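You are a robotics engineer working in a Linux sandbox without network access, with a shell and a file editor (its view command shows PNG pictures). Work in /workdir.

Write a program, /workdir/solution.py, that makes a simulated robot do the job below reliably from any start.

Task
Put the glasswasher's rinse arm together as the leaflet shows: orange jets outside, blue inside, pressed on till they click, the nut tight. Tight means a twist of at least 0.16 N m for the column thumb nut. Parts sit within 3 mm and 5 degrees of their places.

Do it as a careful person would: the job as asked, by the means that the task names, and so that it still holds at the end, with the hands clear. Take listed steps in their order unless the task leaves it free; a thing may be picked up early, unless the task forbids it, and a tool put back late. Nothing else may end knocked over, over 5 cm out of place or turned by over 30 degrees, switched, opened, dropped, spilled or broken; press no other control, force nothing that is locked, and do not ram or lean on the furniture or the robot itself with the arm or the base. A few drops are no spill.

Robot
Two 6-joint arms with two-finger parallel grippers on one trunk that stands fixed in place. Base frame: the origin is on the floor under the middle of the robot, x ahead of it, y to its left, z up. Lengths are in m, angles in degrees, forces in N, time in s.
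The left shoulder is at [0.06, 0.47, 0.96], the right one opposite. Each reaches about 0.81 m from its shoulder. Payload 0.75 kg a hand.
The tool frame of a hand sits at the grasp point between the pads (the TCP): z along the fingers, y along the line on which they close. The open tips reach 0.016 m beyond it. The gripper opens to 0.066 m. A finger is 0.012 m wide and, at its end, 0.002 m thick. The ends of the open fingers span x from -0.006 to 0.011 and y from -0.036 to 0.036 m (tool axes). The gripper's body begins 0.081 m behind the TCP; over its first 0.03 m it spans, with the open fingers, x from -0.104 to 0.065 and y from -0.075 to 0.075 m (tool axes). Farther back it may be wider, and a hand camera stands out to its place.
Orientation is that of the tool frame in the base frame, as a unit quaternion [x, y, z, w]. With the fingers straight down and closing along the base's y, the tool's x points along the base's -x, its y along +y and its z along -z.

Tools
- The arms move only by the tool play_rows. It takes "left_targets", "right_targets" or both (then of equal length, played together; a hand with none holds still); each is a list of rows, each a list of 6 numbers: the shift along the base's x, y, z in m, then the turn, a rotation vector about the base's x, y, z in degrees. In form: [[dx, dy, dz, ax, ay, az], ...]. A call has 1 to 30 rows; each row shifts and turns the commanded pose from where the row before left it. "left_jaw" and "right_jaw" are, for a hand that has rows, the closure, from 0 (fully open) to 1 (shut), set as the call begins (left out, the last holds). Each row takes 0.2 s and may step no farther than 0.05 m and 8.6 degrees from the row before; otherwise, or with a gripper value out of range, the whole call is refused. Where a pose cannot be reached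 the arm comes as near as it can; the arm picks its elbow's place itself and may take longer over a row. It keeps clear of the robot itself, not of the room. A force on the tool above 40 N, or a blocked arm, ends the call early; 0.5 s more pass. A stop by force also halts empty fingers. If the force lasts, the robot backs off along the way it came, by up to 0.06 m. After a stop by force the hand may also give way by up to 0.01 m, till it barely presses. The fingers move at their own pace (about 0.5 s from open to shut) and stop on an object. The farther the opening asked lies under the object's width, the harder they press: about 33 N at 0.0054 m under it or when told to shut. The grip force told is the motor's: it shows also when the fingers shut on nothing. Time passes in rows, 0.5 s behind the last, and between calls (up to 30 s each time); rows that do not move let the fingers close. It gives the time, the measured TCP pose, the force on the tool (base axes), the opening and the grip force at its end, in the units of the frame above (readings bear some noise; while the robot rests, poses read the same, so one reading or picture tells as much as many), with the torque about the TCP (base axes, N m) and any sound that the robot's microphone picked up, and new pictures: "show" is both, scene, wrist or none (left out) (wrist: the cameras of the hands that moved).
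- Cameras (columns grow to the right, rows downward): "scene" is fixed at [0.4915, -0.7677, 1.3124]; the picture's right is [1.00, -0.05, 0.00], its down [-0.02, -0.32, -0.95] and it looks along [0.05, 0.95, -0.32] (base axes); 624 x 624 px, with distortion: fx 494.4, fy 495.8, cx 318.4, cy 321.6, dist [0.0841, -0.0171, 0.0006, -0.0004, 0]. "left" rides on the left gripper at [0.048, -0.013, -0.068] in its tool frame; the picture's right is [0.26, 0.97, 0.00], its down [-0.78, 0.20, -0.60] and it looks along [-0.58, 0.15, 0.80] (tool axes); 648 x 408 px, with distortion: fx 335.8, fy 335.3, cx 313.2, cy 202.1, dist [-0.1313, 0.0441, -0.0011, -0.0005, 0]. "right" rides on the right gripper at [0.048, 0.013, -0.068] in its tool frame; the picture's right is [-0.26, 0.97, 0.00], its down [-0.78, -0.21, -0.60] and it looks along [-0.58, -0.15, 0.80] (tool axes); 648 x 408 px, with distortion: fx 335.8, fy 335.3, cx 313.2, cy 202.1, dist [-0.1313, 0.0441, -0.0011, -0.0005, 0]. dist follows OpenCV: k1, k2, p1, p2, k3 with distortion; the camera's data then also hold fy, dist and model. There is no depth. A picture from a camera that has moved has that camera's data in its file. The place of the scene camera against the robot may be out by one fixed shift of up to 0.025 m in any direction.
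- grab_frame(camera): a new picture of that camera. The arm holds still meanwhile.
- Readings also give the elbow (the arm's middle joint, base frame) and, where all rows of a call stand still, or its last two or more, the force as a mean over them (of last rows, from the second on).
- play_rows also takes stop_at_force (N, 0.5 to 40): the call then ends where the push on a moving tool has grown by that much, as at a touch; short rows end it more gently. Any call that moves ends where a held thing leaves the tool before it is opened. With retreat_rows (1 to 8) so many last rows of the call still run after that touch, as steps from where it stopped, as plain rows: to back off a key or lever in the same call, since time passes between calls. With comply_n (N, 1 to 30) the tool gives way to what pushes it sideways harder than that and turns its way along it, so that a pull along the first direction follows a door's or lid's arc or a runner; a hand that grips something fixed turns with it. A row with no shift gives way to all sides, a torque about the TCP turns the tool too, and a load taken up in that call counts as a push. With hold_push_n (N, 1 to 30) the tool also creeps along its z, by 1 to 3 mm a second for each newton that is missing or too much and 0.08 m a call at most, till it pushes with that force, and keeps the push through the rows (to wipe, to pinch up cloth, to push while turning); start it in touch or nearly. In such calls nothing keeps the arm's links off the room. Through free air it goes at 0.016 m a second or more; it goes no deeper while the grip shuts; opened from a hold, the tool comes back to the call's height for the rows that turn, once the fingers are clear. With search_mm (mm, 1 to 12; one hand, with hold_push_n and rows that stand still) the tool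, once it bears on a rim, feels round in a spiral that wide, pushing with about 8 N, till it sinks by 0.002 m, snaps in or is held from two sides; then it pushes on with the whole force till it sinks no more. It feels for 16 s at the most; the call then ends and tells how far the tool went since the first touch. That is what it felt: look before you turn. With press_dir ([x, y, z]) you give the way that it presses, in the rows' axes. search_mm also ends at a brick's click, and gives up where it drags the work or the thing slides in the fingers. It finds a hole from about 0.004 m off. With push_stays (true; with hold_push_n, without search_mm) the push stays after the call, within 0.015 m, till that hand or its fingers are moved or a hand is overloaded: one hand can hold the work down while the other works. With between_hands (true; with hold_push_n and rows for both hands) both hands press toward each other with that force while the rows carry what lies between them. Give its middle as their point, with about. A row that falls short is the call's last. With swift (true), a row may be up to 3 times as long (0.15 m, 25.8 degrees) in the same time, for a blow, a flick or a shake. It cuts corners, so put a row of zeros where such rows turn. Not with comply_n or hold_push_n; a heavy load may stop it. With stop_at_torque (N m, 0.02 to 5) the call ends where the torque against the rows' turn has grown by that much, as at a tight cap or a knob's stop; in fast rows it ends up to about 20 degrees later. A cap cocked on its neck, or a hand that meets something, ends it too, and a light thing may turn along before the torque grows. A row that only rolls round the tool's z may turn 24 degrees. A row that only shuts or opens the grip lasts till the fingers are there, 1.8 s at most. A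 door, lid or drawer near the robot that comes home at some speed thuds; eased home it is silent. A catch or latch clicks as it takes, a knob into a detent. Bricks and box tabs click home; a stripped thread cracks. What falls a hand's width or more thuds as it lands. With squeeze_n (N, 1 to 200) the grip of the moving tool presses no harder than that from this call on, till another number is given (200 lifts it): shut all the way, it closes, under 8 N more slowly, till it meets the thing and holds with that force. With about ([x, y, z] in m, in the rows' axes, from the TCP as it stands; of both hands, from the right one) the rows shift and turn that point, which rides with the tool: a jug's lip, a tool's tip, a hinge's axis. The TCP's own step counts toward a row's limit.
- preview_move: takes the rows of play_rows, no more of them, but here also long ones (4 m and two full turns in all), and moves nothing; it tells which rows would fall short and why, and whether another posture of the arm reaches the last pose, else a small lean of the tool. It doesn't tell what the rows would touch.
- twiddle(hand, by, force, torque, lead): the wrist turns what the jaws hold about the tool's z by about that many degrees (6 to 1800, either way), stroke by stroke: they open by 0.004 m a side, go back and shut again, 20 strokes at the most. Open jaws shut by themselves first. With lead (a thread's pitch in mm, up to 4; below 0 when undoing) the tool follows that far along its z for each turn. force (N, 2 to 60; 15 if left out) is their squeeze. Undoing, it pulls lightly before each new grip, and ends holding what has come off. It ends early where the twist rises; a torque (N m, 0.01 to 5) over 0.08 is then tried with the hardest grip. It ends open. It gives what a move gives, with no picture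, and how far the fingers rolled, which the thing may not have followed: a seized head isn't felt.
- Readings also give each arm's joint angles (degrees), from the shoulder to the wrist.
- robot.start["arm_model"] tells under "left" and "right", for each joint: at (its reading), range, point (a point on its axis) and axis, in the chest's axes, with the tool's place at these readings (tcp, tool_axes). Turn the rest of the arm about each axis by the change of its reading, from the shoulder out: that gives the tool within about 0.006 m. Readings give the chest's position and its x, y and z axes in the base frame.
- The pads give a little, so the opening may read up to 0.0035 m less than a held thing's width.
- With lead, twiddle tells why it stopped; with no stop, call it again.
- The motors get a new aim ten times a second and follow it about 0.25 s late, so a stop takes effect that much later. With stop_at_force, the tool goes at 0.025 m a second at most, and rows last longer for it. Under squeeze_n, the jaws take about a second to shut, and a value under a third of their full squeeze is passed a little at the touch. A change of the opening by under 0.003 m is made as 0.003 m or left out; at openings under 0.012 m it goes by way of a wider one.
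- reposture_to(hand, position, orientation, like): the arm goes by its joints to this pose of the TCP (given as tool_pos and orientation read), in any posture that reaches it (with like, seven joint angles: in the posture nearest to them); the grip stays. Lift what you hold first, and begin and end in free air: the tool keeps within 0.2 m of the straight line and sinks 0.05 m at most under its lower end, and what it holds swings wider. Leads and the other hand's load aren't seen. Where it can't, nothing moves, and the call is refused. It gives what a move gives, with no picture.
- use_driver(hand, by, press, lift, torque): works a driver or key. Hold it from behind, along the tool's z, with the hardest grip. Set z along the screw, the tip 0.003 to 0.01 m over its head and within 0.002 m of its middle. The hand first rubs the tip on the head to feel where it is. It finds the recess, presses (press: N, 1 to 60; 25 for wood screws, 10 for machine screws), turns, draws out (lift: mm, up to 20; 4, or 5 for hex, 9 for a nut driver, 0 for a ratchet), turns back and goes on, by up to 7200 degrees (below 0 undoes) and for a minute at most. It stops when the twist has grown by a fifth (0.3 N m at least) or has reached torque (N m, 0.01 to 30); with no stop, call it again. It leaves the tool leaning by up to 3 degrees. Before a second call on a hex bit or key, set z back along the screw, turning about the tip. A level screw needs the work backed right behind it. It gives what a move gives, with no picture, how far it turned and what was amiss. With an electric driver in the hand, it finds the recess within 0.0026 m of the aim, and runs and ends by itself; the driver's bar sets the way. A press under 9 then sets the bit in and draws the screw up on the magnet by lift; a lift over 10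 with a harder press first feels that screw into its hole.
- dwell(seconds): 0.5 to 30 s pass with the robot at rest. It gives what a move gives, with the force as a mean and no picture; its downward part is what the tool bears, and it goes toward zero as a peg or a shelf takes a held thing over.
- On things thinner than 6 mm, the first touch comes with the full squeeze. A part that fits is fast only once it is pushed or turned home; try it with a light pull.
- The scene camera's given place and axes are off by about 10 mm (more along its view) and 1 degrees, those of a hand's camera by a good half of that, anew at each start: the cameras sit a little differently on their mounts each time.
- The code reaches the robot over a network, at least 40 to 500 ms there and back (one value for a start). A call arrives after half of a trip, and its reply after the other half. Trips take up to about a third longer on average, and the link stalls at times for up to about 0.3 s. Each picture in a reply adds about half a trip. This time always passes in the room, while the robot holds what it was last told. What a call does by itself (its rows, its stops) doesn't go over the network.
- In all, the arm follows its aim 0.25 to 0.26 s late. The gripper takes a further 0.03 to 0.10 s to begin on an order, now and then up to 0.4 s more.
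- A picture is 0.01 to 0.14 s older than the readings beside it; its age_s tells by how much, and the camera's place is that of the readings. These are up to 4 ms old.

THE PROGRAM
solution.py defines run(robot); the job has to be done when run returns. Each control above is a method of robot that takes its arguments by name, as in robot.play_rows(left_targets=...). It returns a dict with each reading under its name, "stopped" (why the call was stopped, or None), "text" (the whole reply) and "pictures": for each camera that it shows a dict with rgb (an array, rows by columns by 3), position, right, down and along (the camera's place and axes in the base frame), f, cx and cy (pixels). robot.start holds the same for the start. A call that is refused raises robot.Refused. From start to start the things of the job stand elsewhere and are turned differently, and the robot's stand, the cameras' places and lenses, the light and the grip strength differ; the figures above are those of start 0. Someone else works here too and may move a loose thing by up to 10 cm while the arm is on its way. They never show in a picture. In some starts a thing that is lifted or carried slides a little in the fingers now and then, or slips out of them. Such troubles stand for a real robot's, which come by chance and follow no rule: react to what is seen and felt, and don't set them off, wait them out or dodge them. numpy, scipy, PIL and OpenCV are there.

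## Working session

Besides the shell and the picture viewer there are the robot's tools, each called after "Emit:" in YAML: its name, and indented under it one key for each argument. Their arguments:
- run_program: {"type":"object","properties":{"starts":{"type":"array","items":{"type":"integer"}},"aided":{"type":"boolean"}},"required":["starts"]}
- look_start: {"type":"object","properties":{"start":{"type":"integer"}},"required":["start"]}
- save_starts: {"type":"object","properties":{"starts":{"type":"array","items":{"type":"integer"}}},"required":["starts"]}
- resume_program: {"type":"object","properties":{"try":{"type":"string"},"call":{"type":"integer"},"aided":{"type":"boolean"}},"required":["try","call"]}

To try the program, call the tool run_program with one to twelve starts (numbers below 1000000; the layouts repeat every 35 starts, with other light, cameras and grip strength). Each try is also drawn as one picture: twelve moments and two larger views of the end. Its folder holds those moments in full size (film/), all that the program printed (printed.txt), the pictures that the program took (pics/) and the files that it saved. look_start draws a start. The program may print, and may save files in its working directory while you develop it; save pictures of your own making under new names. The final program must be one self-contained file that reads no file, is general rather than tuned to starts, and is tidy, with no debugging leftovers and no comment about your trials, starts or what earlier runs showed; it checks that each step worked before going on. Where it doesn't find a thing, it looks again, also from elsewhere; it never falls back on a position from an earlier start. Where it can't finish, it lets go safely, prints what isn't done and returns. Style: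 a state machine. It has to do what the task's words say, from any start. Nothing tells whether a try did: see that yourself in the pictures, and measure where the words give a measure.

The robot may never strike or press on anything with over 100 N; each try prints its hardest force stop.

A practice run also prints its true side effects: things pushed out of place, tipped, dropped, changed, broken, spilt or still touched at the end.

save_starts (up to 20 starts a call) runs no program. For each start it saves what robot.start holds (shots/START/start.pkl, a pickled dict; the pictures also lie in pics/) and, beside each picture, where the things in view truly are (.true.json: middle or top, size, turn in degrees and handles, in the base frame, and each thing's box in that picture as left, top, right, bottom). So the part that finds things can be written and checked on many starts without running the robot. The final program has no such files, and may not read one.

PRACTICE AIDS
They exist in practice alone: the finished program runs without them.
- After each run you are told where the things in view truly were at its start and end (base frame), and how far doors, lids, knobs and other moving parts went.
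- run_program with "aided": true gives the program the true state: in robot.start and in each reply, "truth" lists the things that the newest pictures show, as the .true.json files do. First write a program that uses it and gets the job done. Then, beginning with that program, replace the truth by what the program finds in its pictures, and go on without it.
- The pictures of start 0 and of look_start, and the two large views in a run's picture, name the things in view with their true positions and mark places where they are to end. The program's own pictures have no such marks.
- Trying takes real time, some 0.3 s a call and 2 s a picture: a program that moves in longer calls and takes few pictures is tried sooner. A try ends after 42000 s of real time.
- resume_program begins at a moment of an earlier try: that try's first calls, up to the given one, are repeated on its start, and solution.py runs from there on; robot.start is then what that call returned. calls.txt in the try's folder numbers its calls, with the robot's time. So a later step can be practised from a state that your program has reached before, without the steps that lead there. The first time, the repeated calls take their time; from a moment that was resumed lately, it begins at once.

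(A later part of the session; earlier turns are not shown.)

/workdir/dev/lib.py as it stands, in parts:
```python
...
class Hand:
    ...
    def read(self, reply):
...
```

```bash
cd /workdir && cat src/00_head.py src/10_geometry.py src/20_camera.py src/30_hand.py
```

```text
"""Puts the glasswasher's rinse arm together as the leaflet shows."""
import itertools
import math

import cv2
import numpy as np
from scipy.optimize import least_squares
from scipy.spatial.transform import Rotation

cv2.setNumThreads(1)
MM = 0.001
DEG = math.pi / 180


# ------------------------------------------------------------------ geometry

UP = np.array([0.0, 0.0, 1.0])
FINGERS_DOWN = np.diag([-1.0, 1.0, -1.0])


def rot_x(a):
    c, s = math.cos(a), math.sin(a)
    return np.array([[1, 0, 0], [0, c, -s], [0, s, c]])


def rot_y(a):
    c, s = math.cos(a), math.sin(a)
    return np.array([[c, 0, s], [0, 1, 0], [-s, 0, c]])


def rot_z(a):
    c, s = math.cos(a), math.sin(a)
    return np.array([[c, -s, 0], [s, c, 0], [0, 0, 1]])


def rot_of(vector):
    return cv2.Rodrigues(np.asarray(vector, float).reshape(3, 1))[0]


def vector_of(rotation):
    return Rotation.from_matrix(rotation).as_rotvec()


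def unit(v):
    return v / (np.linalg.norm(v, axis=-1, keepdims=True) + 1e-12)


def angle_between(a, b):
    return math.acos(np.clip(unit(np.asarray(a, float)) @ unit(np.asarray(b, float)), -1, 1))


def wrap(a):
    return (a + math.pi) % (2 * math.pi) - math.pi


def heading(v):
    return math.atan2(v[1], v[0])


def level(angle):
    return np.array([math.cos(angle), math.sin(angle), 0.0])


def turn_onto(a, b):
    """The smallest rotation that takes direction a to direction b."""
    axis = np.cross(a, b)
    if np.linalg.norm(axis) < 1e-9:
        axis = np.cross(a, [1, 0, 0] if abs(unit(a)[0]) < 0.9 else [0, 1, 0])
    return rot_of(unit(axis) * angle_between(a, b))


def frame(rotation=None, position=(0, 0, 0)):
    pose = np.eye(4)
    if rotation is not None:
        pose[:3, :3] = rotation
    pose[:3, 3] = position
    return pose


def inverse(pose):
    return frame(pose[:3, :3].T, -pose[:3, :3].T @ pose[:3, 3])


def carry(pose, points):
    return np.asarray(points) @ pose[:3, :3].T + pose[:3, 3]


def shifted(pose, shift):
    return frame(pose[:3, :3], pose[:3, 3] + shift)


def nudged(pose, step):
    """The pose after a shift (step[:3]) and a turn (step[3:]) about its own origin, both in outer axes."""
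    return frame(rot_of(step[3:6]) @ pose[:3, :3], pose[:3, 3] + step[:3])


def step_between(a, b):
    return np.r_[b[:3, 3] - a[:3, 3], vector_of(b[:3, :3] @ a[:3, :3].T)]


def attitude(yaw, pitch=0.0, roll=0.0):
    """Fingers down with the camera looking along yaw, then raised that way by pitch and sideways by roll."""
    return rot_z(yaw) @ rot_y(-pitch) @ rot_x(roll) @ FINGERS_DOWN


# ------------------------------------------------------------------ the arms' kinematics

SHOULDERS = {'left': np.array([0.06, 0.47, 0.96]), 'right': np.array([0.06, -0.47, 0.96])}
UPPER_ARM = np.array([0.05955, 0.0, 0.3])
FOREARM = 0.3
WRIST_TO_TCP = 0.1998
JOINT_MIN = np.radians([-170, -100, 26, -150, 12, -168])
JOINT_MAX = np.radians([170, 68, 170, 150, 123, 168])


def chain(side, q):
    """The tool's pose, and a point on and the direction of each joint's axis."""
    waist = rot_z(q[0])
    upper = waist @ rot_y(q[1])
    fore = upper @ rot_y(q[2])
    rolled = fore @ rot_z(q[3])
    hand = rolled @ rot_y(q[4])
    shoulder = SHOULDERS[side]
    elbow = shoulder + upper @ UPPER_ARM
    wrist = elbow + FOREARM * fore[:, 2]
    tool = frame(hand @ rot_z(q[5]), wrist + WRIST_TO_TCP * hand[:, 2])
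    points = np.array([shoulder, shoulder, elbow, elbow, wrist, wrist])
    axes = np.array([UP, upper[:, 1], fore[:, 1], fore[:, 2], hand[:, 1], hand[:, 2]])
    return tool, points, axes


def forward(side, q):
    return chain(side, q)[0]


def jacobian(side, q, point=(0, 0, 0)):
    tool, points, axes = chain(side, q)
    return np.vstack([np.cross(axes, carry(tool, point) - points).T, axes.T])


def solve_joints(side, pose):
    """Elbow-up joint angles for a tool pose; None where the wrist is out of reach."""
    x, y, z = pose[:3, 3] - WRIST_TO_TCP * pose[:3, 2] - SHOULDERS[side]
    upper, kink = math.hypot(UPPER_ARM[0], UPPER_ARM[2]), math.atan2(UPPER_ARM[0], UPPER_ARM[2])
    cosine = (x * x + y * y + z * z - upper ** 2 - FOREARM ** 2) / (2 * upper * FOREARM)
    if abs(cosine) > 1:
        return None
    bend = math.acos(cosine)
    waist = math.atan2(y, x)
    lean = math.atan2(math.hypot(x, y), z) - math.atan2(FOREARM * math.sin(bend), upper + FOREARM * cosine)
    w = (rot_z(waist) @ rot_y(lean + bend)).T @ pose[:3, :3]
    return np.array([waist, lean - kink, bend + kink, math.atan2(w[1, 2], w[0, 2]),
                     math.acos(max(-1.0, min(1.0, w[2, 2]))), math.atan2(w[2, 1], -w[2, 0])])


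# ------------------------------------------------------------------ pictures

class View:
    """A hand camera's picture, with the joint readings and the opening at which it was taken."""

    def __init__(self, hand, picture):
        self.hand = hand
        self.q = hand.q.copy()
        self.opening = hand.opening
        self.rgb = np.ascontiguousarray(picture['rgb'][:, :, :3])
        self.size = np.array(self.rgb.shape[1::-1])
        self.focal = np.array([picture['f'], picture.get('fy', picture['f'])], float)
        self.centre = np.array([picture['cx'], picture['cy']], float)
        self.lens = np.array(picture.get('dist', np.zeros(5)), float)
        self.locate()

    def locate(self):
        self.tool = self.hand.pose_at(self.q)
        self.camera = self.tool @ self.hand.mount

    @property
    def eye(self):
        return self.camera[:3, 3]

    def pixels(self, local):
        """Pixels of points in camera axes; far outside the picture for points that the lens can't see."""
        depth = np.maximum(local[..., 2], 1e-4)
        x, y = local[..., 0] / depth, local[..., 1] / depth
        r2 = x * x + y * y
        shrink = np.sqrt(np.minimum(1, 2.6 / (r2 + 1e-12)))
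        x, y, r2 = x * shrink, y * shrink, np.minimum(r2, 2.6)
        k1, k2, p1, p2, k3 = self.lens
        radial = 1 + r2 * (k1 + r2 * (k2 + r2 * k3))
        bent = np.stack([x * radial + 2 * p1 * x * y + p2 * (r2 + 2 * x * x),
                         y * radial + p1 * (r2 + 2 * y * y) + 2 * p2 * x * y], -1)
        return bent * self.focal + self.centre

    def project(self, points):
        return self.pixels((np.asarray(points) - self.eye) @ self.camera[:3, :3])

    def local_rays(self, uv):
        matrix = np.array([[self.focal[0], 0, self.centre[0]], [0, self.focal[1], self.centre[1]], [0, 0, 1]])
        flat = cv2.undistortPointsIter(np.asarray(uv, float).reshape(-1, 1, 2), matrix, self.lens,
                                       None, None, (cv2.TERM_CRITERIA_COUNT, 12, 0)).reshape(-1, 2)
        return np.c_[flat, np.ones(len(flat))]

    def on_plane(self, uv, height):
        rays = self.local_rays(uv) @ self.camera[:3, :3].T
        return self.eye + rays * ((height - self.eye[2]) / np.minimum(rays[:, 2], -1e-3))[:, None]

    def inside(self, uv, margin=2):
        return np.all((uv >= margin) & (uv <= self.size - 1 - margin), -1)


def sample(image, uv):
    """Bilinear samples of an image at an array of pixels."""
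    flat = np.asarray(uv, np.float32).reshape(-1, 2)
    count = len(flat)
    grid = np.zeros((count // 1000 + 1, 1000, 2), np.float32)
    grid.reshape(-1, 2)[:count] = flat
    values = cv2.remap(image, grid, None, cv2.INTER_LINEAR, borderMode=cv2.BORDER_REPLICATE)
    return values.reshape((-1,) + image.shape[2:])[:count].reshape(uv.shape[:-1] + image.shape[2:])


def edge_strengths(image, uv, normals, reach):
    """How sharply the colour changes along each normal, at whole pixels from -reach to reach."""
    across = np.arange(-reach - 0.5, reach + 1)[None, :, None] * normals[:, None, :]
    along = (normals[:, ::-1] * [-1, 1])[:, None, :]
    colours = sum(sample(image, uv[:, None, :] + across + k * along) for k in (-1.2, 0, 1.2)) / 3
    return np.linalg.norm(np.diff(colours, axis=1), axis=2)


def nearest_edges(strengths, spread):
    """Per row the offset of the strongest edge near the middle, and its strength."""
    reach = strengths.shape[1] // 2
    inner = strengths[:, 1:-1]
    peaks = (inner >= strengths[:, :-2]) & (inner >= strengths[:, 2:])
    offsets = np.arange(1 - reach, reach)
    best = (np.sqrt(inner) * peaks * np.exp(-0.5 * (offsets / spread) ** 2)).argmax(1)
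    rows = np.arange(len(best))
    a, b, c = (strengths[rows, best + k] for k in range(3))
    fraction = np.clip(0.5 * (c - a) / np.maximum(2 * b - a - c, 1e-6), -0.5, 0.5)
    return offsets[best] + fraction, b * peaks[rows, best]


# ------------------------------------------------------------------ one arm with its hand and camera

FULL_OPENING = 0.066
# Each joint rests somewhere in a band round its command: friction sets the width, weight the middle.
LAG_HALF_BAND = np.radians([0.12, 0.55, 0.42, 0.2, 0.21, 0.18])
LAG_MIDDLE = np.radians([0.0, -0.7, -0.35, 0.0, -0.1, 0.0])
LAG_PER_TORQUE = np.radians([0.25, 0.3, 0.34, 1.6, 0.65, 2.2])
SAG_AT_REST = np.radians([0.0, -0.6, -0.33, 0.0, -0.1, 0.0])
ROW_TURN = 8.2 * DEG


def nominal_mount(side):
    s = 1 if side == 'left' else -1
    axes = np.array([[0.2565 * s, 0.9665, 0], [-0.776, 0.2058 * s, -0.5965], [-0.5765, 0.153 * s, 0.8026]]).T
    return frame(Rotation.from_matrix(axes).as_matrix(), [0.0475, -0.013 * s, -0.0675])


class Hand:
    """Takes true poses in the base frame and turns them into rows for the robot."""

    def __init__(self, rig, side, start):
        self.rig, self.side = rig, side
        self.set_errors(np.zeros(15))
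        self.read(start)
        self.middle = LAG_MIDDLE.copy()
        self.sense = np.zeros(6)
        self.holding = None
        self.recover_command()

    def set_errors(self, errors):
        """Six joint offsets, the shift of the arm's foot, and the shift and turn of the camera on its mount."""
        self.errors = np.array(errors)
        self.mount = nominal_mount(self.side) @ frame(rot_of(errors[12:15]), errors[9:12])

    def read(self, reply):
        q = np.radians(reply[self.side + '_joint angles'])[[0, 1, 3, 4, 5, 6]]
        if self.side == 'left':
            q = q * [-1, 1, 1, -1, 1, -1]
        told = frame(Rotation.from_quat(reply[self.side + '_orientation']).as_matrix(), reply[self.side + '_tool_pos'])
        weights = np.array([1 / (0.08 * MM)] * 3 + [1 / (0.05 * DEG)] * 3)
        system = np.vstack([jacobian(self.side, q) * weights[:, None], np.eye(6) / (0.035 * DEG)])
        misfit = np.r_[step_between(forward(self.side, q), told) * weights, np.zeros(6)]
        self.q = q + np.linalg.lstsq(system, misfit, rcond=None)[0]
        self.opening = float(reply[self.side + '_gripper_width'])
        self.grip_force = float(reply[self.side + '_gripper_force'])
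        self.force = np.array(reply[self.side + '_force'], float)
        _, points, axes = chain(self.side, self.q)
        self.torques = np.cross(axes, points[4] - points) @ self.force + axes @ reply[self.side + '_moment']

    def recover_command(self):
        """Works out from the motors' torques where the robot holds its command, as after a stop."""
        self.command = self.q + SAG_AT_REST - LAG_PER_TORQUE * self.torques

    def pose_at(self, q):
        return shifted(forward(self.side, q + self.errors[:6]), self.errors[6:9])

    @property
    def pose(self):
        return self.pose_at(self.q)

    def joints_for(self, pose):
        """Joint readings at which the tool truly has this pose; None if it is out of reach."""
        q = solve_joints(self.side, shifted(pose, -self.errors[6:9]))
        if q is None:
            return None
        q = q - self.errors[:6]
        return q if np.all((q >= JOINT_MIN) & (q <= JOINT_MAX)) else None

    def commands_along(self, path):
        """Commands that make the joints follow a path, allowing for the friction band of each."""
        commands, last = [], self.q
        lag = self.command - self.q
        for q in path:
            moving = np.abs(q - last) > 0.05 * DEG
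            self.sense = np.where(moving, np.sign(q - last), self.sense)
            lag = np.where(moving, self.middle + self.sense * LAG_HALF_BAND, lag)
            last = np.where(moving, q, last)
            commands.append(last + lag)
        return commands

    def rows_for(self, commands):
        """Rows through the commands, split where a step is too long, with the command that each row ends on."""
        rows, ends, last = [], [], self.command
        for command in commands:
            for pieces in itertools.count(1):
                qs = np.linspace(last, command, pieces + 1)
                poses = [forward(self.side, q) for q in qs]
                steps = np.array([step_between(a, b) for a, b in zip(poses, poses[1:])])
                if np.linalg.norm(steps[:, :3], axis=1).max() < 0.048 and \
                        np.linalg.norm(steps[:, 3:], axis=1).max() < 8.5 * DEG:
                    break
            rows += [[*map(float, s[:3]), *map(float, np.degrees(s[3:]))] for s in steps]
            ends += list(qs[1:])
            last = command
        return rows, ends

    def learn_lag(self, before):
        """Follows the middle of each friction band, from the joints that have just moved in free air."""
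        moved = (self.q - before) * self.sense > 0.2 * DEG
        seen = self.command - self.q - self.sense * LAG_HALF_BAND
        self.middle = np.where(moved, self.middle + 0.5 * (seen - self.middle), self.middle)

    def path_by_joints(self, goal, start=None, speed=0.2):
        start = self.q if start is None else start
        marks = [self.pose_at(q) for q in np.linspace(start, goal, 7)]
        steps = np.array([step_between(a, b) for a, b in zip(marks, marks[1:])])
        rows = 6 * max(np.linalg.norm(steps[:, :3], axis=1).max() / (0.2 * speed),
                       np.linalg.norm(steps[:, 3:], axis=1).max() / (0.95 * ROW_TURN))
        return list(np.linspace(start, goal, max(1, math.ceil(rows)) + 1)[1:])

    def path_straight(self, goal, start=None, speed=0.1):
        """Joint readings along a straight move of the tool; None if any of it is out of reach."""
        start = self.pose if start is None else start
        step = step_between(start, goal)
        rows = max(1, math.ceil(max(np.linalg.norm(step[:3]) / (0.2 * speed), np.linalg.norm(step[3:]) / ROW_TURN)))
        path = [self.joints_for(nudged(start, step * (k + 1) / rows)) for k in range(rows)]
        return None if any(q is None for q in path) else path


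class Rig:
    """The robot's two arms: sends their calls and keeps their readings."""

    def __init__(self, robot):
        self.robot = robot
        self.reply = robot.start
        self.hands = {side: Hand(self, side, robot.start) for side in SHOULDERS}

    def call(self, control, **arguments):
        self.reply = getattr(self.robot, control)(**arguments)
        for hand in self.hands.values():
            if hand.side + '_tool_pos' in self.reply:
                hand.read(self.reply)
        return self.reply

    def view(self, hand):
        return View(hand, self.reply['pictures'][hand.side])

    def fell_short(self):
        return bool(self.reply.get('stopped')) or 'out of reach' in self.reply['text']

    def play(self, commands, openings=None, rest=0, look=False, **options):
        """Plays each hand's commands (a dict by hand) together; False if the robot ended the move early."""
        plans = {hand: hand.rows_for(path) for hand, path in commands.items()}
        length = max(len(rows) for rows, _ in plans.values()) + rest
        for first in range(0, length, 30):
            count = min(30, length - first)
            arguments = dict(options)
            for hand, (rows, ends) in plans.items():
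                arguments[hand.side + '_targets'] = (rows[first:first + count] + [[0.0] * 6] * count)[:count]
                if openings and hand in openings:
                    arguments[hand.side + '_jaw'] = float(np.clip(1 - openings[hand] / FULL_OPENING, 0, 1))
            if look and first + count == length:
                arguments['show'] = 'wrist'
            self.call('play_rows', **arguments)
            if self.fell_short():
                for hand in plans:
                    hand.recover_command()
                return False
            for hand, (_, ends) in plans.items():
                if ends:
                    hand.command = ends[min(first + count, len(ends)) - 1]
        return True

    def follow(self, paths, free=True, **options):
        """Moves each hand's joints along its path (a dict by hand)."""
        before = {hand: (path[-2] if len(path) > 1 else hand.q) for hand, path in paths.items() if path}
        done = self.play({hand: hand.commands_along(path) for hand, path in paths.items()}, **options)
        if done and free:
            for hand, q in before.items():
                hand.learn_lag(q)
        return done
```

```bash
cd /workdir && cat src/40_calibration.py dev/tcal.py dev/rec.py dev/build.py dev/mont.py
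```

```text
# ------------------------------------------------------------------ self-calibration

TABLE = 0.9
BOARD_THICKNESS = 0.012
BOARD = TABLE + BOARD_THICKNESS
ERROR_SPREAD = np.r_[np.radians([1.0, 0.3, 0.3, 1.8, 1.8, 1.5]), [0.001] * 3, [0.006] * 3, [0.5 * DEG] * 3]

# One finger in tool axes, y counted outward from the inner face of its tip.
FINGER_TIP = np.array([[8.1, 0, 15.8], [-1.3, -0.1, 15.55], [8.5, 2.2, 15.2], [-1.3, 2.2, 15.2]]) * MM
FINGER_KNUCKLE = np.array([[19.1, 6.05, -39.2], [-21.66, 5.59, -40], [18.96, 25.41, -37.33], [-21, 25, -38]]) * MM
FINGER_ROOT = np.array([[28, 6.4, -48], [-25, 6.5, -49], [28, 28, -46], [-25, 28, -46],
                        [32, 8, -62], [-30, 8, -64], [32, 32, -62], [-30, 32, -62]]) * MM
FINGER_EDGES = [(FINGER_TIP[0], FINGER_TIP[1], np.linspace(0.15, 0.85, 8)),
                (FINGER_TIP[1], FINGER_KNUCKLE[1], np.linspace(0.04, 0.85, 20)),
                (np.array([7.92, 0.75, 18.46]) * MM, FINGER_KNUCKLE[2], np.linspace(0.09, 0.85, 20))]


def both_fingers(points, opening):
    return [(points + [0, opening / 2, 0]) * [1, sign, 1] for sign in (-1, 1)]


def draw_fingers(mask, view, tool, opening):
    for piece in (np.vstack([FINGER_TIP, FINGER_KNUCKLE]), np.vstack([FINGER_KNUCKLE, FINGER_ROOT])):
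        for corners in both_fingers(piece, opening):
            corners = carry(tool, corners)
            between = corners[:, None, None] + np.linspace(0, 1, 6)[:, None] * (corners - corners[:, None])[:, :, None]
            cv2.fillConvexPoly(mask, cv2.convexHull(np.round(view.project(between.reshape(-1, 3))).astype(np.int32)), 1)


def finger_mask(view, margin):
    mask = np.zeros(view.rgb.shape[:2], np.uint8)
    draw_fingers(mask, view, view.tool, view.opening)
    return cv2.dilate(mask, cv2.getStructuringElement(cv2.MORPH_ELLIPSE, (2 * margin + 1,) * 2))


def finger_outline(opening):
    """Points on the open fingers' outline in tool axes, and their neighbours along it."""
    return [np.vstack(both_fingers(np.vstack([a + (t[:, None] + ahead) * (b - a) for a, b, t in FINGER_EDGES]), opening))
            for ahead in (0, 0.01)]


def find_finger_edges(hand, views):
    """Where the open fingers' outline lies in a hand's pictures; moves the camera's mount to match it."""
    view = views[0]
    points, ahead = finger_outline(view.opening)
    steady = np.median([v.rgb for v in views], axis=0).astype(np.float32)

    def outline(error, pts=points):
        return view.pixels(carry(inverse(nominal_mount(hand.side) @ frame(rot_of(error[3:]), error[:3])), pts))

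    def normals(error):
        return unit(outline(error, ahead) - outline(error))[:, ::-1] * [-1, 1]

    soft = cv2.GaussianBlur(np.log(steady.mean(2) + 20), (0, 0), 3)
    slope = np.dstack([cv2.Sobel(soft, cv2.CV_32F, 1, 0), cv2.Sobel(soft, cv2.CV_32F, 0, 1)])
    shifts = np.array(list(itertools.product(np.arange(-16, 17, 1.5), np.arange(-16, 17, 1.5), range(-20, 21, 4)))) * MM
    local = carry(inverse(nominal_mount(hand.side)), points)
    normal = normals(np.zeros(6))
    scores = np.concatenate([np.abs((sample(slope, view.pixels(local - part[:, None])) * normal).sum(2)).sum(1)
                             for part in np.array_split(shifts, 8)])
    error = np.r_[shifts[scores.argmax()], 0, 0, 0]
    for reach in (12, 6, 3):
        uv, normal = outline(error), normals(error)
        strengths = np.median([edge_strengths(v.rgb.astype(np.float32), uv, normal, reach) for v in views], axis=0)
        offset, strength = nearest_edges(strengths, 0.7 * reach)
        good = (strength > 5) & view.inside(uv, reach)
        found = uv + offset[:, None] * normal
        error = least_squares(lambda e: np.r_[((outline(e) - found) * normal).sum(1)[good], e / ERROR_SPREAD[9:]],
                              error, loss='soft_l1', f_scale=0.5, x_scale=MM).x
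    hand.set_errors(np.r_[hand.errors[:9], error])
    return lambda e: ((outline(e) - found) * normal).sum(1)[good]


def surface_classes(rgb):
    """Masks of what has the colour of the green board and of the wooden top."""
    hue, saturation, value = cv2.split(cv2.cvtColor(cv2.GaussianBlur(rgb, (0, 0), 1.0), cv2.COLOR_RGB2HSV))
    green = (hue >= 55) & (hue <= 100) & (saturation >= 35) & (value >= 35)
    wood = (hue >= 6) & (hue <= 32) & (saturation >= 45) & (saturation <= 175) & (value >= 70)
    return green, wood


def top_down(view, xs, ys, height):
    """The pixel that shows each point of a level grid, and whether it lies in the picture."""
    grid = np.stack([*np.meshgrid(xs, ys, indexing='ij'), np.full((len(xs), len(ys)), height)], -1).astype(np.float32)
    local = (grid - view.eye.astype(np.float32)) @ view.camera[:3, :3].astype(np.float32)
    uv = view.pixels(local).astype(np.float32)
    return uv, view.inside(uv) & (local[..., 2] > 0.02)


def surface_features(view):
    """Marks in the grain of the board and the top: their rays, heights, rough places and descriptors."""
    pitch, height = 0.9 * MM, (TABLE + BOARD) / 2
    middle = view.on_plane([view.size / 2], height)[0]
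    xs, ys = (middle[k] + np.arange(-0.27, 0.27, pitch) for k in (0, 1))
    uv, seen = top_down(view, xs, ys, height)
    seen &= sample(finger_mask(view, 6), uv) == 0
    rgb = sample(view.rgb, uv)
    green, wood = (cv2.erode((m & seen).astype(np.uint8), np.ones((9, 9))) for m in surface_classes(rgb))
    usable = (green | wood).astype(np.float32)
    light = np.log(rgb.mean(2, dtype=np.float32) + 10)
    around = cv2.GaussianBlur(light * usable, (0, 0), 8) / (cv2.GaussianBlur(usable, (0, 0), 8) + 1e-4)
    grain = (128 + 127 * np.tanh(cv2.GaussianBlur((light - around) * usable, (0, 0), 0.6) * 14)).astype(np.uint8)
    sift = cv2.SIFT_create(contrastThreshold=0.012, edgeThreshold=14)
    marks = {k.pt: k for k in sift.detect(grain, cv2.erode(green | wood, np.ones((5, 5)))) if k.size < 16}
    marks = sorted(marks.values(), key=lambda k: -k.response * k.size)[:1100]
    if len(marks) < 10:
        return None
    for k in marks:
        k.angle = 0
    marks, descriptors = sift.compute(grain, marks)
    at = np.array([k.pt for k in marks])
    places = np.c_[xs[0] + at[:, 1] * pitch, ys[0] + at[:, 0] * pitch, np.full(len(at), height)]
    heights = np.where(green[tuple(np.round(at[:, ::-1]).astype(int).T)], BOARD, TABLE)
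    return (places - view.eye) @ view.camera[:3, :3], heights, descriptors


def drop_to(camera, rays, heights):
    world = np.einsum('...ij,...j->...i', camera[..., :3, :3], rays)
    return camera[..., :3, 3] + world * ((heights - camera[..., 2, 3]) / world[..., 2])[..., None]


def match_features(views, features, gate):
    """Pairs of marks that show the same spot: both views' numbers, both rays and the spot's height."""
    places = [f and drop_to(v.camera, f[0], f[1])[:, :2].astype(np.float32) for v, f in zip(views, features)]
    matches = []
    for a, b in itertools.combinations([k for k, f in enumerate(features) if f], 2):
        (rays_a, heights_a, marks_a), (rays_b, heights_b, marks_b) = features[a], features[b]
        apart = np.hypot(*(places[a][:, None, k] - places[b][:, k] for k in (0, 1)))
        cost = (marks_a ** 2).sum(1)[:, None] + (marks_b ** 2).sum(1) - 2 * marks_a @ marks_b.T
        cost[(apart > 0.05) | (heights_a[:, None] != heights_b)] = 1e9
        best, two = cost.argmin(1), np.partition(cost, 1, axis=1)[:, :2]
        rows = np.arange(len(best))
        keep = (two[:, 0] < 0.75 * two[:, 1]) & (two[:, 0] < 320 ** 2) & (cost.argmin(0)[best] == rows)
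        ia = rows[keep & (apart[rows, best] < gate)]
        if len(ia) >= 8:
            agree = cv2.estimateAffine2D(places[a][ia] / MM, places[b][best[ia]] / MM, ransacReprojThreshold=3)[1]
            ia = ia[agree.ravel() > 0]
        if len(ia) >= 8:
            matches.append((np.full(len(ia), a), np.full(len(ia), b), rays_a[ia], rays_b[best[ia]], heights_a[ia]))
    return [np.concatenate(column) for column in zip(*matches)]


def calibrate(hands, views):
    """Finds the joints' offsets and the cameras' mounts from overlapping pictures of the level top and board.

    Returns how well the pictures then agree (pixels) and how many matched marks the worse-off hand has.
    """
    finger_misfits = [find_finger_edges(h, [v for v in views if v.hand is h]) for h in hands]
    for view in views:
        view.locate()
    features = [surface_features(v) for v in views]

    def adopt(x):
        for k, hand in enumerate(hands):
            hand.set_errors(x[15 * k:15 * k + 15] + x[-1] * np.eye(15)[8])
        for v in views:
            v.locate()

    def transfer(x):
        adopt(x)
        cameras = np.array([v.camera for v in views])
        spot = drop_to(cameras[first], first_rays, heights)
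        local = np.einsum('nji,nj->ni', cameras[second, :3, :3], spot - cameras[second, :3, 3])
        return (local[:, :2] / local[:, 2:] - second_rays[:, :2] / second_rays[:, 2:]) * views[0].focal

    def residuals(x):
        fingers = [misfit(x[15 * k + 9:15 * k + 15]) / 0.5 for k, misfit in enumerate(finger_misfits)]
        return np.r_[(transfer(x) * weights[:, None]).ravel(), np.concatenate(fingers), x / spread]

    spread = np.r_[ERROR_SPREAD, ERROR_SPREAD, 0.01]
    x = np.r_[hands[0].errors, hands[1].errors, 0]
    misfit = np.zeros(0)
    for gate, scales in ((0.05, (20, 8, 4, 2)), (0.008, (2, 1.2, 1.0))):
        matches = match_features(views, features, gate)
        if not matches:
            return math.inf, 0
        first, second, first_rays, second_rays, heights = matches
        for scale in scales:
            misfit = np.linalg.norm(transfer(x), axis=1)
            weights = 1 / np.hypot(1, misfit / scale) / max(1.2, scale / 2)
            x = least_squares(residuals, x, x_scale=spread, max_nfev=2).x
        misfit = np.linalg.norm(transfer(x), axis=1)
    counts = [sum(views[a].hand is h or views[b].hand is h for a, b in zip(first, second)) for h in hands]
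    return float(np.median(misfit)), min(counts)


import os; os.environ['OPENBLAS_NUM_THREADS']='1'
import sys,time; sys.path.insert(0,'/workdir/dev')
from lib import *; from rec import load
np.set_printoptions(precision=2,suppress=True,linewidth=190)
class R: pass
for s in [0,5,17]:
    L=load(f'runs/005_start{s}/log.pkl'); outs=[]
    for sub in [range(1,8),range(8,15),range(15,22),range(1,31,2)]:
        r=R(); r.start=L[0][2]; rig=Rig(r); H=list(rig.hands.values()); V=[]
        for i in sub:
            for h in H: h.read(L[i][2]); V.append(View(h,L[i][2]['pictures'][h.side]))
        t=time.time(); o=calibrate(H,V); print(s,o,round(time.time()-t,1))
        P=[]
        for h in H:
            print('   ',h.errors*np.r_[[57.3]*6,[1000]*6,[57.3]*3])
            P.append([h.pose_at(solve_joints(h.side,frame(attitude(y,p),[x,yy*(1 if h.side=='left' else -1),z]))) for x,yy,z,y,p in [(0.42,0.14,1.0,0,0),(0.55,0.3,0.93,1,0.0),(0.4,0.1,0.93,0,0.8)]])
        outs.append(np.array(P).reshape(-1,4,4))
    for o in outs[:-1]: print('  dev',np.abs([step_between(a,b) for a,b in zip(o,outs[-1])]).max(0)*np.r_[[1000]*3,[57.3]*3])
import pickle,time,numpy as np
class Rec:
    def __init__(s,robot,fn='log.pkl'):
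        s.r=robot; s.start=robot.start; s.Refused=robot.Refused; s.f=open(fn,'wb'); s.n=0; s._w('start',{},robot.start,0)
    def _w(s,name,kw,r,dt):
        import cv2
        r=dict(r)
        if r.get('pictures'):
            r['pictures']={c:{**p,'rgb':cv2.imencode('.png',p['rgb'])[1]} for c,p in r['pictures'].items()}
        pickle.dump((name,kw,r,dt),s.f); s.f.flush()
    def __getattr__(s,name):
        def f(**kw):
            t=time.time(); r=getattr(s.r,name)(**kw); s.n+=1; s._w(name,kw,r,time.time()-t); return r
        return f
def load(fn):
    import cv2
    out=[]; f=open(fn,'rb')
    while 1:
        try: e=pickle.load(f)
        except EOFError: break
        for p in (e[2].get('pictures') or {}).values(): p['rgb']=cv2.imdecode(p['rgb'],1)
        out.append(e)
    return out
import glob,sys
src=''.join(open(f).read() for f in sorted(glob.glob('/workdir/src/*.py'))).rstrip()+'\n'
open('/workdir/dev/lib.py','w').write(src)
if 'final' in sys.argv: open('/workdir/solution.py','w').write(src)
import cv2,sys,numpy as np,os,glob
def mont(files,out,cols=3,scale=1.0):
    ims=[]
    for f in files:
        im=cv2.imread(f) if isinstance(f,str) else f
        if im.shape[:2]!=(408,648) and isinstance(f,str):
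            k=408/im.shape[0]; t=cv2.resize(im,None,fx=k,fy=k,interpolation=cv2.INTER_AREA); im=np.zeros((408,648,3),np.uint8); im[:t.shape[0],:min(648,t.shape[1])]=t[:408,:648]
        if scale!=1: im=cv2.resize(im,None,fx=scale,fy=scale,interpolation=cv2.INTER_AREA if scale<1 else cv2.INTER_CUBIC)
        if isinstance(f,str): cv2.putText(im,os.path.basename(f)[:-4],(5,18),0,0.6,(0,255,255),2)
        ims.append(im)
    while len(ims)%cols: ims.append(np.zeros_like(ims[0]))
    cv2.imwrite(out,np.vstack([np.hstack(ims[i:i+cols]) for i in range(0,len(ims),cols)]))
if __name__=='__main__':
    d=sys.argv[1]; cols=int(sys.argv[2]); sc=float(sys.argv[3]); fs=[]
    for a in sys.argv[4:]:
        fs+=sorted(glob.glob(f'{d}/pics/{int(a):03d}_[lr]*.png')) if a.isdigit() else sorted(glob.glob(f'{d}/{a}'))
    mont(fs,'/workdir/dev/m.png',cols,sc)
```

View /workdir/start0/pics/000_scene.png

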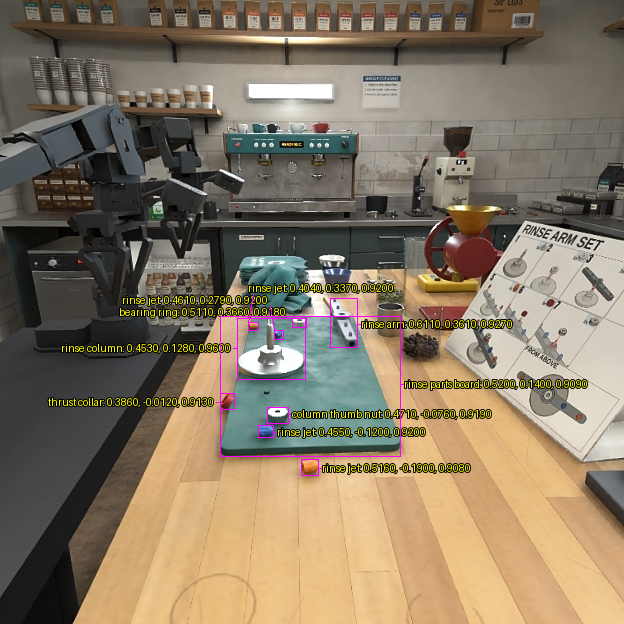

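```bash
cd /workdir && ls runs/004_start0/pics | head -50; head -60 dev/tab.txt; cat shots/0/*left.true.json | head -c 2500
```

```text
000_left.json
000_left.png
000_right.json
000_right.png
000_scene.json
000_scene.png
001_left.json
001_left.png
004_left.json
004_left.png
006_left.json
006_left.png
008_left.json
008_left.png
010_left.json
010_left.png
011_left.json
011_left.png
012_left.json
012_left.png
013_left.json
013_left.png
015_left.json
015_left.png
017_right.json
017_right.png
019_right.json
019_right.png
020_right.json
020_right.png
021_right.json
021_right.png
023_right.json
023_right.png
024_right.json
024_right.png
024_scene.json
024_scene.png
026_left.json
026_left.png
== 0 cam [ 0.4915 -0.7677  1.3124] L [0.2961, 0.1937, 1.1305] R [0.2728, -0.0942, 1.1298]
   bearing ring       (0.511, 0.366, 0.918) [0.034, 0.034, 0.012] 12.0 0 [0.912, 0.924]
   column thumb nut   (0.471, -0.076, 0.919) [0.03, 0.03, 0.015] 46.0 0 [0.912, 0.927]
   rinse arm          (0.611, 0.361, 0.927) [0.292, 0.042, 0.027] -87.0 1 [0.912, 0.942]
   rinse column       (0.453, 0.128, 0.96) [0.128, 0.128, 0.097] -112.0 0 [0.912, 1.009]
   rinse jet          (0.404, 0.337, 0.92) [0.016, 0.016, 0.02] 66.0 90 [0.912, 0.928]
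   rinse jet          (0.455, -0.12, 0.92) [0.016, 0.016, 0.02] -22.0 90 [0.912, 0.928]
   rinse jet          (0.461, 0.279, 0.92) [0.016, 0.016, 0.02] 124.0 90 [0.912, 0.928]
   rinse jet          (0.516, -0.19, 0.908) [0.016, 0.016, 0.02] 16.0 90 [0.9, 0.916]
   rinse parts board  (0.52, 0.14, 0.909) [0.58, 0.255, 0.019] -90.0 0 [0.9, 0.919]
   thrust collar      (0.386, -0.012, 0.913) [0.026, 0.026, 0.01] -166.0 47 [0.898, 0.927]
== 1 cam [ 0.1614 -0.7653  1.379 ] L [0.2582, 0.6487, 1.1239] R [0.2639, -0.1177, 1.1307]
   bearing ring       (0.603, 0.208, 0.915) [0.034, 0.034, 0.012] -1.0 37 [0.9, 0.93]
   column thumb nut   (0.451, -0.058, 0.919) [0.03, 0.03, 0.015] -96.0 0 [0.912, 0.927]
   rinse arm          (0.548, 0.09, 0.925) [0.292, 0.042, 0.027] -90.0 0 [0.912, 0.939]
   rinse column       (0.349, 0.091, 0.96) [0.128, 0.128, 0.097] -131.0 0 [0.912, 1.009]
   rinse jet          (0.402, -0.102, 0.92) [0.016, 0.016, 0.02] 151.0 90 [0.91, 0.93]
   rinse jet          (0.472, 0.225, 0.92) [0.016, 0.016, 0.02] 120.0 90 [0.91, 0.93]
   rinse jet          (0.491, 0.084, 0.92) [0.016, 0.016, 0.02] -111.0 90 [0.91, 0.93]
   rinse jet          (0.534, -0.15, 0.92) [0.016, 0.016, 0.02] 108.0 90 [0.91, 0.93]
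   rinse parts board  (0.47, 0.09, 0.909) [0.58, 0.255, 0.019] -90.0 0 [0.9, 0.919]
   thrust collar      (0.4, -0.035, 0.917) [0.026, 0.026, 0.01] -90.0 0 [0.912, 0.922]
== 2 cam [-0.2428 -1.2332  1.2169] L [0.2616, 0.124, 1.1291] R [0.312, -0.1662, 1.1294]
   column thumb nut   (0.437, -0.195, 0.907) [0.03, 0.03, 0.015] -110.0 0 [0.9, 0.915]
   rinse arm          (0.548, 0.14, 0.925) [0.292, 0.042, 0.027] -90.0 0 [0.912, 0.939]
   rinse column       (0.43, 0.14, 0.96) [0.128, 0.128, 0.097] -90.0 0 [0.912, 1.009]
   rinse jet          (0.359, 0.408, 0.92) [0.016, 0.016, 0.02] 29.0 90 [0.912, 0.928]
   rinse jet          (0.399, -0.03, 0.92) [0.016, 0.016, 0.02] -71.0 90 [0.912, 0.928]
   rinse jet          (0.451, 0.265, 0.92) [0.016, 0.016, 0.02] -169.0 90 [0.912, 0.928]
   rinse jet          (0.481, -0.2, 0.908) [0.016, 0.016, 0.02] 76.0 90 [0.9, 0.916]
   rinse parts board  (0.47, 0.14, 0.909) [0.58, 0.255, 0.019] -90.0 0 [0.9, 0.919]
   thrust collar      (0.333, -0.147, 0.912) [0.026, 0.026, 0.01] 144.0 35 [0.897, 0.926]
== 3 cam [-1.0471 -0.405   1.9624] L [0.2757, 0.0853, 1.1287] R [0.2705, -0.1009, 1.1289]
   bearing ring       (0.427, 0.394, 0.918) [0.034, 0.034, 0.012] 165.0 0 [0.912, 0.924]
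   column thumb nut   (0.449, -0.207, 0.907) [0.03, 0.03, 0.015] 30.0 0 [0.9, 0.915]
   rinse arm          (0.556, 0.161, 0.925) [0.292, 0.042, 0.027] -84.0 0 [0.912, 0.939]
   rinse column       (0.43, 0.14, 0.96) [0.128, 0.128, 0.097] -90.0 0 [0.912, 1.009]
   rinse jet          (0.379, -0.131, 0.92) [0.016, 0.016, 0.02] -96.0 90 [0.91, 0.93]
   rinse jet          (0.501, -0.174, 0.908) [0.016, 0.016, 0.02] -166.0 90 [0.9, 0.916]
   rinse parts board  (0.47, 0.14, 0.909) [0.58, 0.255, 0.019] -90.0 0 [0.9, 0.919]
   thrust collar      (0.344, -0.026, 0.917) [0.026, 0.026, 0.01] 143.0 0 [0.912, 0.922]
== 4 cam [ 0.5462 -1.1457  1.2597] L [0.2733, 0.0945, 1.1299] R [0.2686, -0.1063, 1.1301]
   bearing ring       (0.416, 0.367, 0.918) [0.034, 0.034, 0.012] -93.0 0 [0.912, 0.924]
   column thumb nut   (0.492, -0.207, 0.907) [0.03, 0.03, 0.015] -57.0 0 [0.9, 0.915]
   rinse arm          (0.598, 0.14, 0.925) [0.292, 0.042, 0.027] -90.0 0 [0.912, 0.939]
   rinse column       (0.458, 0.146, 0.96) [0.128, 0.128, 0.097] -35.0 0 [0.912, 1.009]
   rinse jet          (0.397, -0.112, 0.92) [0.016, 0.016, 0.02] 165.0 90 [0.912, 0.928]
   rinse jet          (0.399, -0.164, 0.908) [0.016, 0.016, 0.02] 109.0 90 [0.9, 0.916]
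   rinse jet          (0.445, 0.286, 0.92) [0.016, 0.016, 0.02] 137.0 90 [0.912, 0.928]
   rinse jet          (0.485, 0.269, 0.92) [0.016, 0.016, 0.02] 11.0 90 [0.912, 0.928]
   rinse parts board  (0.52, 0.14, 0.909) [0.58, 0.255, 0.019] -90.0 0 [0.9, 0.919]
   thrust collar      (0.515, 0.025, 0.917) [0.026, 0.026, 0.01] -133.0 0 [0.912, 0.922]
== 5 cam [ 0.172  -1.2325  1.3654] L [0.2777, 0.0811, 1.1282] R [0.303, -0.1816, 1.1298]
   bearing ring       (0.485, 0.313, 0.918) [0.034, 0.034, 0.012] 42.0 0 [0.912, 0.924]
   column thumb nut   (0.5, -0.128, 0.919) [0.03, 0.03, 0.015] -21.0 0 [0.912, 0.927]
   rinse arm          (0.548, 0.09, 0.925) [0.292, 0.042, 0.027] -90.0 0 [0.912, 0.939]
   rinse column       (0.43, 0.09, 0.96) [0.128, 0.128, 0.097] -90.0 0 [0.912, 1.009]
   rinse jet          (0.378, 0.298, 0.92) [0.016, 0.016, 0.02] -167.0 90 [0.912, 0.928]
   rinse jet          (0.384, -0.179, 0.92) [0.016, 0.016, 0.02] 166.0 90 [0.912, 0.928]
   rinse jet          (0.445, 0.248, 0.92) [0.016, 0.016, 0.02] -176.0 90 [0.912, 0.928]cat: 'shots/0/*left.true.json': No such file or directory
```

View /workdir/dev/leaf0.png

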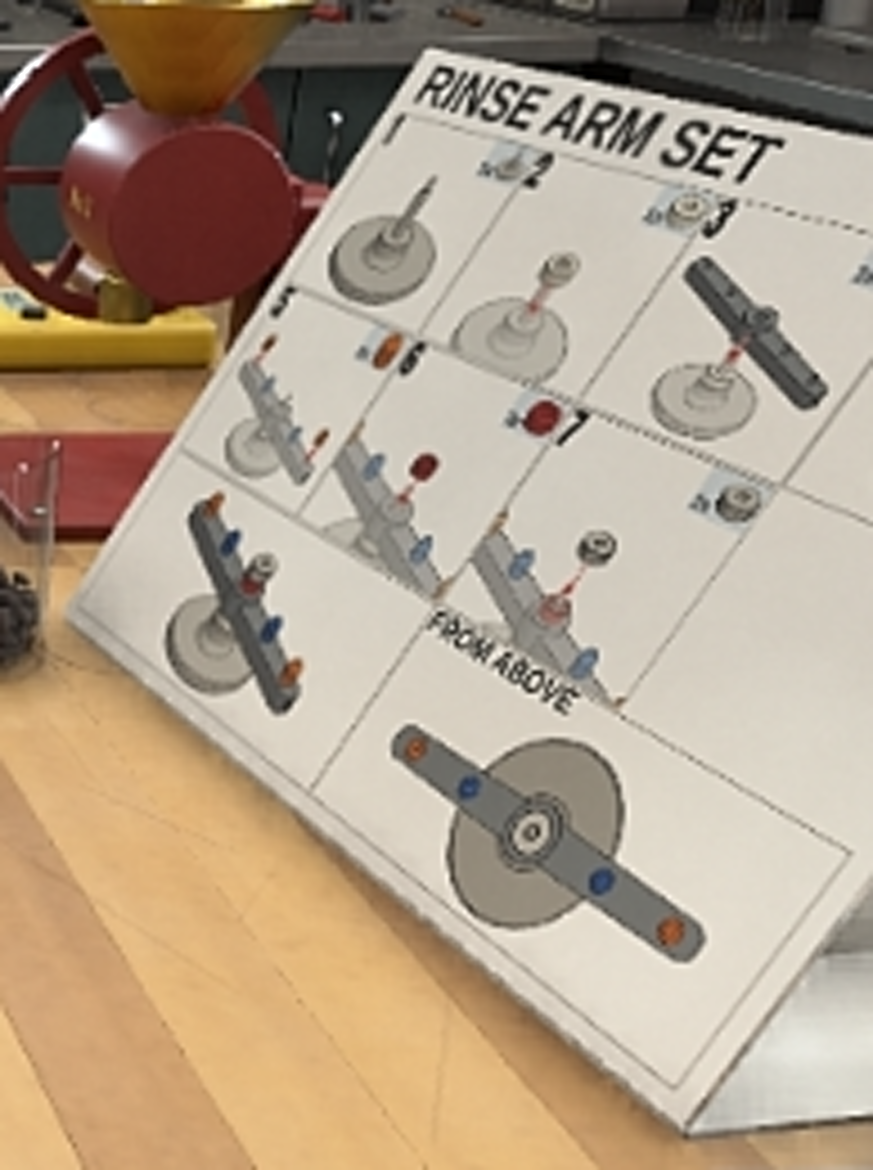

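```bash
cd /workdir && python dev/mont.py runs/004_start0 3 1.0 1 4 6 8 10 11 12 13 15 17 19 21; python - <<'E'
import re
for blk in open('dev/tab.txt').read().split('== ')[1:36]:
    L=blk.split('\n'); s=L[0].split()[0]
    o=[]
    for l in L[1:]:
        m=re.match(r'\s+(.*?)\s+\((.*?)\) \[.*?\] (\S+) (\d+)',l)
        if m and ('column' in m[1] and 'nut' not in m[1] or 'arm' in m[1]): o.append(f"{m[1][6:]} ({m[2]}) {m[3]} t{m[4]}")
    print(s,*o)
E
```

```text
0 arm (0.611, 0.361, 0.927) -87.0 t1 column (0.453, 0.128, 0.96) -112.0 t0
1 arm (0.548, 0.09, 0.925) -90.0 t0 column (0.349, 0.091, 0.96) -131.0 t0
2 arm (0.548, 0.14, 0.925) -90.0 t0 column (0.43, 0.14, 0.96) -90.0 t0
3 arm (0.556, 0.161, 0.925) -84.0 t0 column (0.43, 0.14, 0.96) -90.0 t0
4 arm (0.598, 0.14, 0.925) -90.0 t0 column (0.458, 0.146, 0.96) -35.0 t0
5 arm (0.548, 0.09, 0.925) -90.0 t0 column (0.43, 0.09, 0.96) -90.0 t0
6 arm (0.592, 0.133, 0.925) 93.0 t0 column (0.349, 0.135, 0.96) -114.0 t0
7 arm (0.594, 0.119, 0.925) 80.0 t0 column (0.403, 0.132, 0.96) -34.0 t0
8 arm (0.608, -0.118, 0.924) -130.0 t6 column (0.363, 0.046, 0.96) -35.0 t0
9 arm (0.548, 0.14, 0.925) -90.0 t0 column (0.366, 0.141, 0.96) -69.0 t0
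10 arm (0.555, 0.059, 0.925) 77.0 t0 column (0.395, 0.133, 0.96) 166.0 t0
11 arm (0.555, 0.311, 0.927) -94.0 t0 column (0.388, 0.108, 0.96) -2.0 t0
12 arm (0.529, 0.04, 0.925) -88.0 t0 column (0.358, 0.11, 0.96) 23.0 t0
13 arm (0.568, 0.112, 0.925) -99.0 t0 column (0.395, 0.085, 0.96) 57.0 t0
14 arm (0.588, -0.004, 0.925) -102.0 t0 column (0.372, 0.18, 0.96) 76.0 t0
15 arm (0.543, -0.184, 0.925) 95.0 t0 column (0.362, 0.031, 0.96) 114.0 t0
16 arm (0.592, 0.144, 0.925) 89.0 t0 column (0.405, 0.078, 0.96) -47.0 t0
17 arm (0.526, 0.159, 0.925) 88.0 t0 column (0.403, 0.139, 0.96) -10.0 t0
18 arm (0.57, 0.182, 0.925) 94.0 t0 column (0.379, 0.124, 0.96) 163.0 t0
19 arm (0.579, 0.138, 0.925) -100.0 t0 column (0.408, 0.143, 0.96) 123.0 t0
20 arm (0.585, 0.189, 0.925) -92.0 t0 column (0.422, 0.038, 0.96) -90.0 t0
21 arm (0.548, 0.19, 0.925) -90.0 t0 column (0.345, 0.198, 0.96) 83.0 t0
22 arm (0.62, 0.173, 0.925) 92.0 t0 column (0.48, 0.14, 0.96) -90.0 t0
23 arm (0.559, 0.282, 0.925) -87.0 t0 column (0.353, 0.191, 0.96) -60.0 t0
24 arm (0.578, 0.278, 0.925) -89.0 t0 column (0.344, 0.237, 0.96) 103.0 t0
25 arm (0.593, 0.078, 0.925) -94.0 t0 column (0.429, 0.033, 0.96) -85.0 t0
26 arm (0.592, 0.187, 0.925) -90.0 t0 column (0.462, 0.186, 0.96) -120.0 t0
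27 arm (0.587, 0.266, 0.925) 96.0 t0 column (0.354, 0.142, 0.96) -136.0 t0
28 arm (0.589, 0.123, 0.925) -89.0 t0 column (0.387, 0.142, 0.96) 103.0 t0
29 arm (0.588, 0.143, 0.925) 80.0 t0 column (0.361, 0.247, 0.96) 125.0 t0
30 arm (0.548, 0.14, 0.925) -90.0 t0 column (0.415, 0.117, 0.96) -64.0 t0
31 arm (0.548, 0.14, 0.925) -90.0 t0 column (0.38, 0.15, 0.96) 180.0 t0
32 arm (0.532, 0.241, 0.925) -93.0 t0 column (0.325, 0.13, 0.958) -152.0 t10
33 arm (0.548, 0.14, 0.925) -90.0 t0 column (0.43, 0.14, 0.96) -90.0 t0
34 arm (0.614, -0.158, 0.925) 89.0 t0 column (0.48, 0.09, 0.96) -90.0 t0
```

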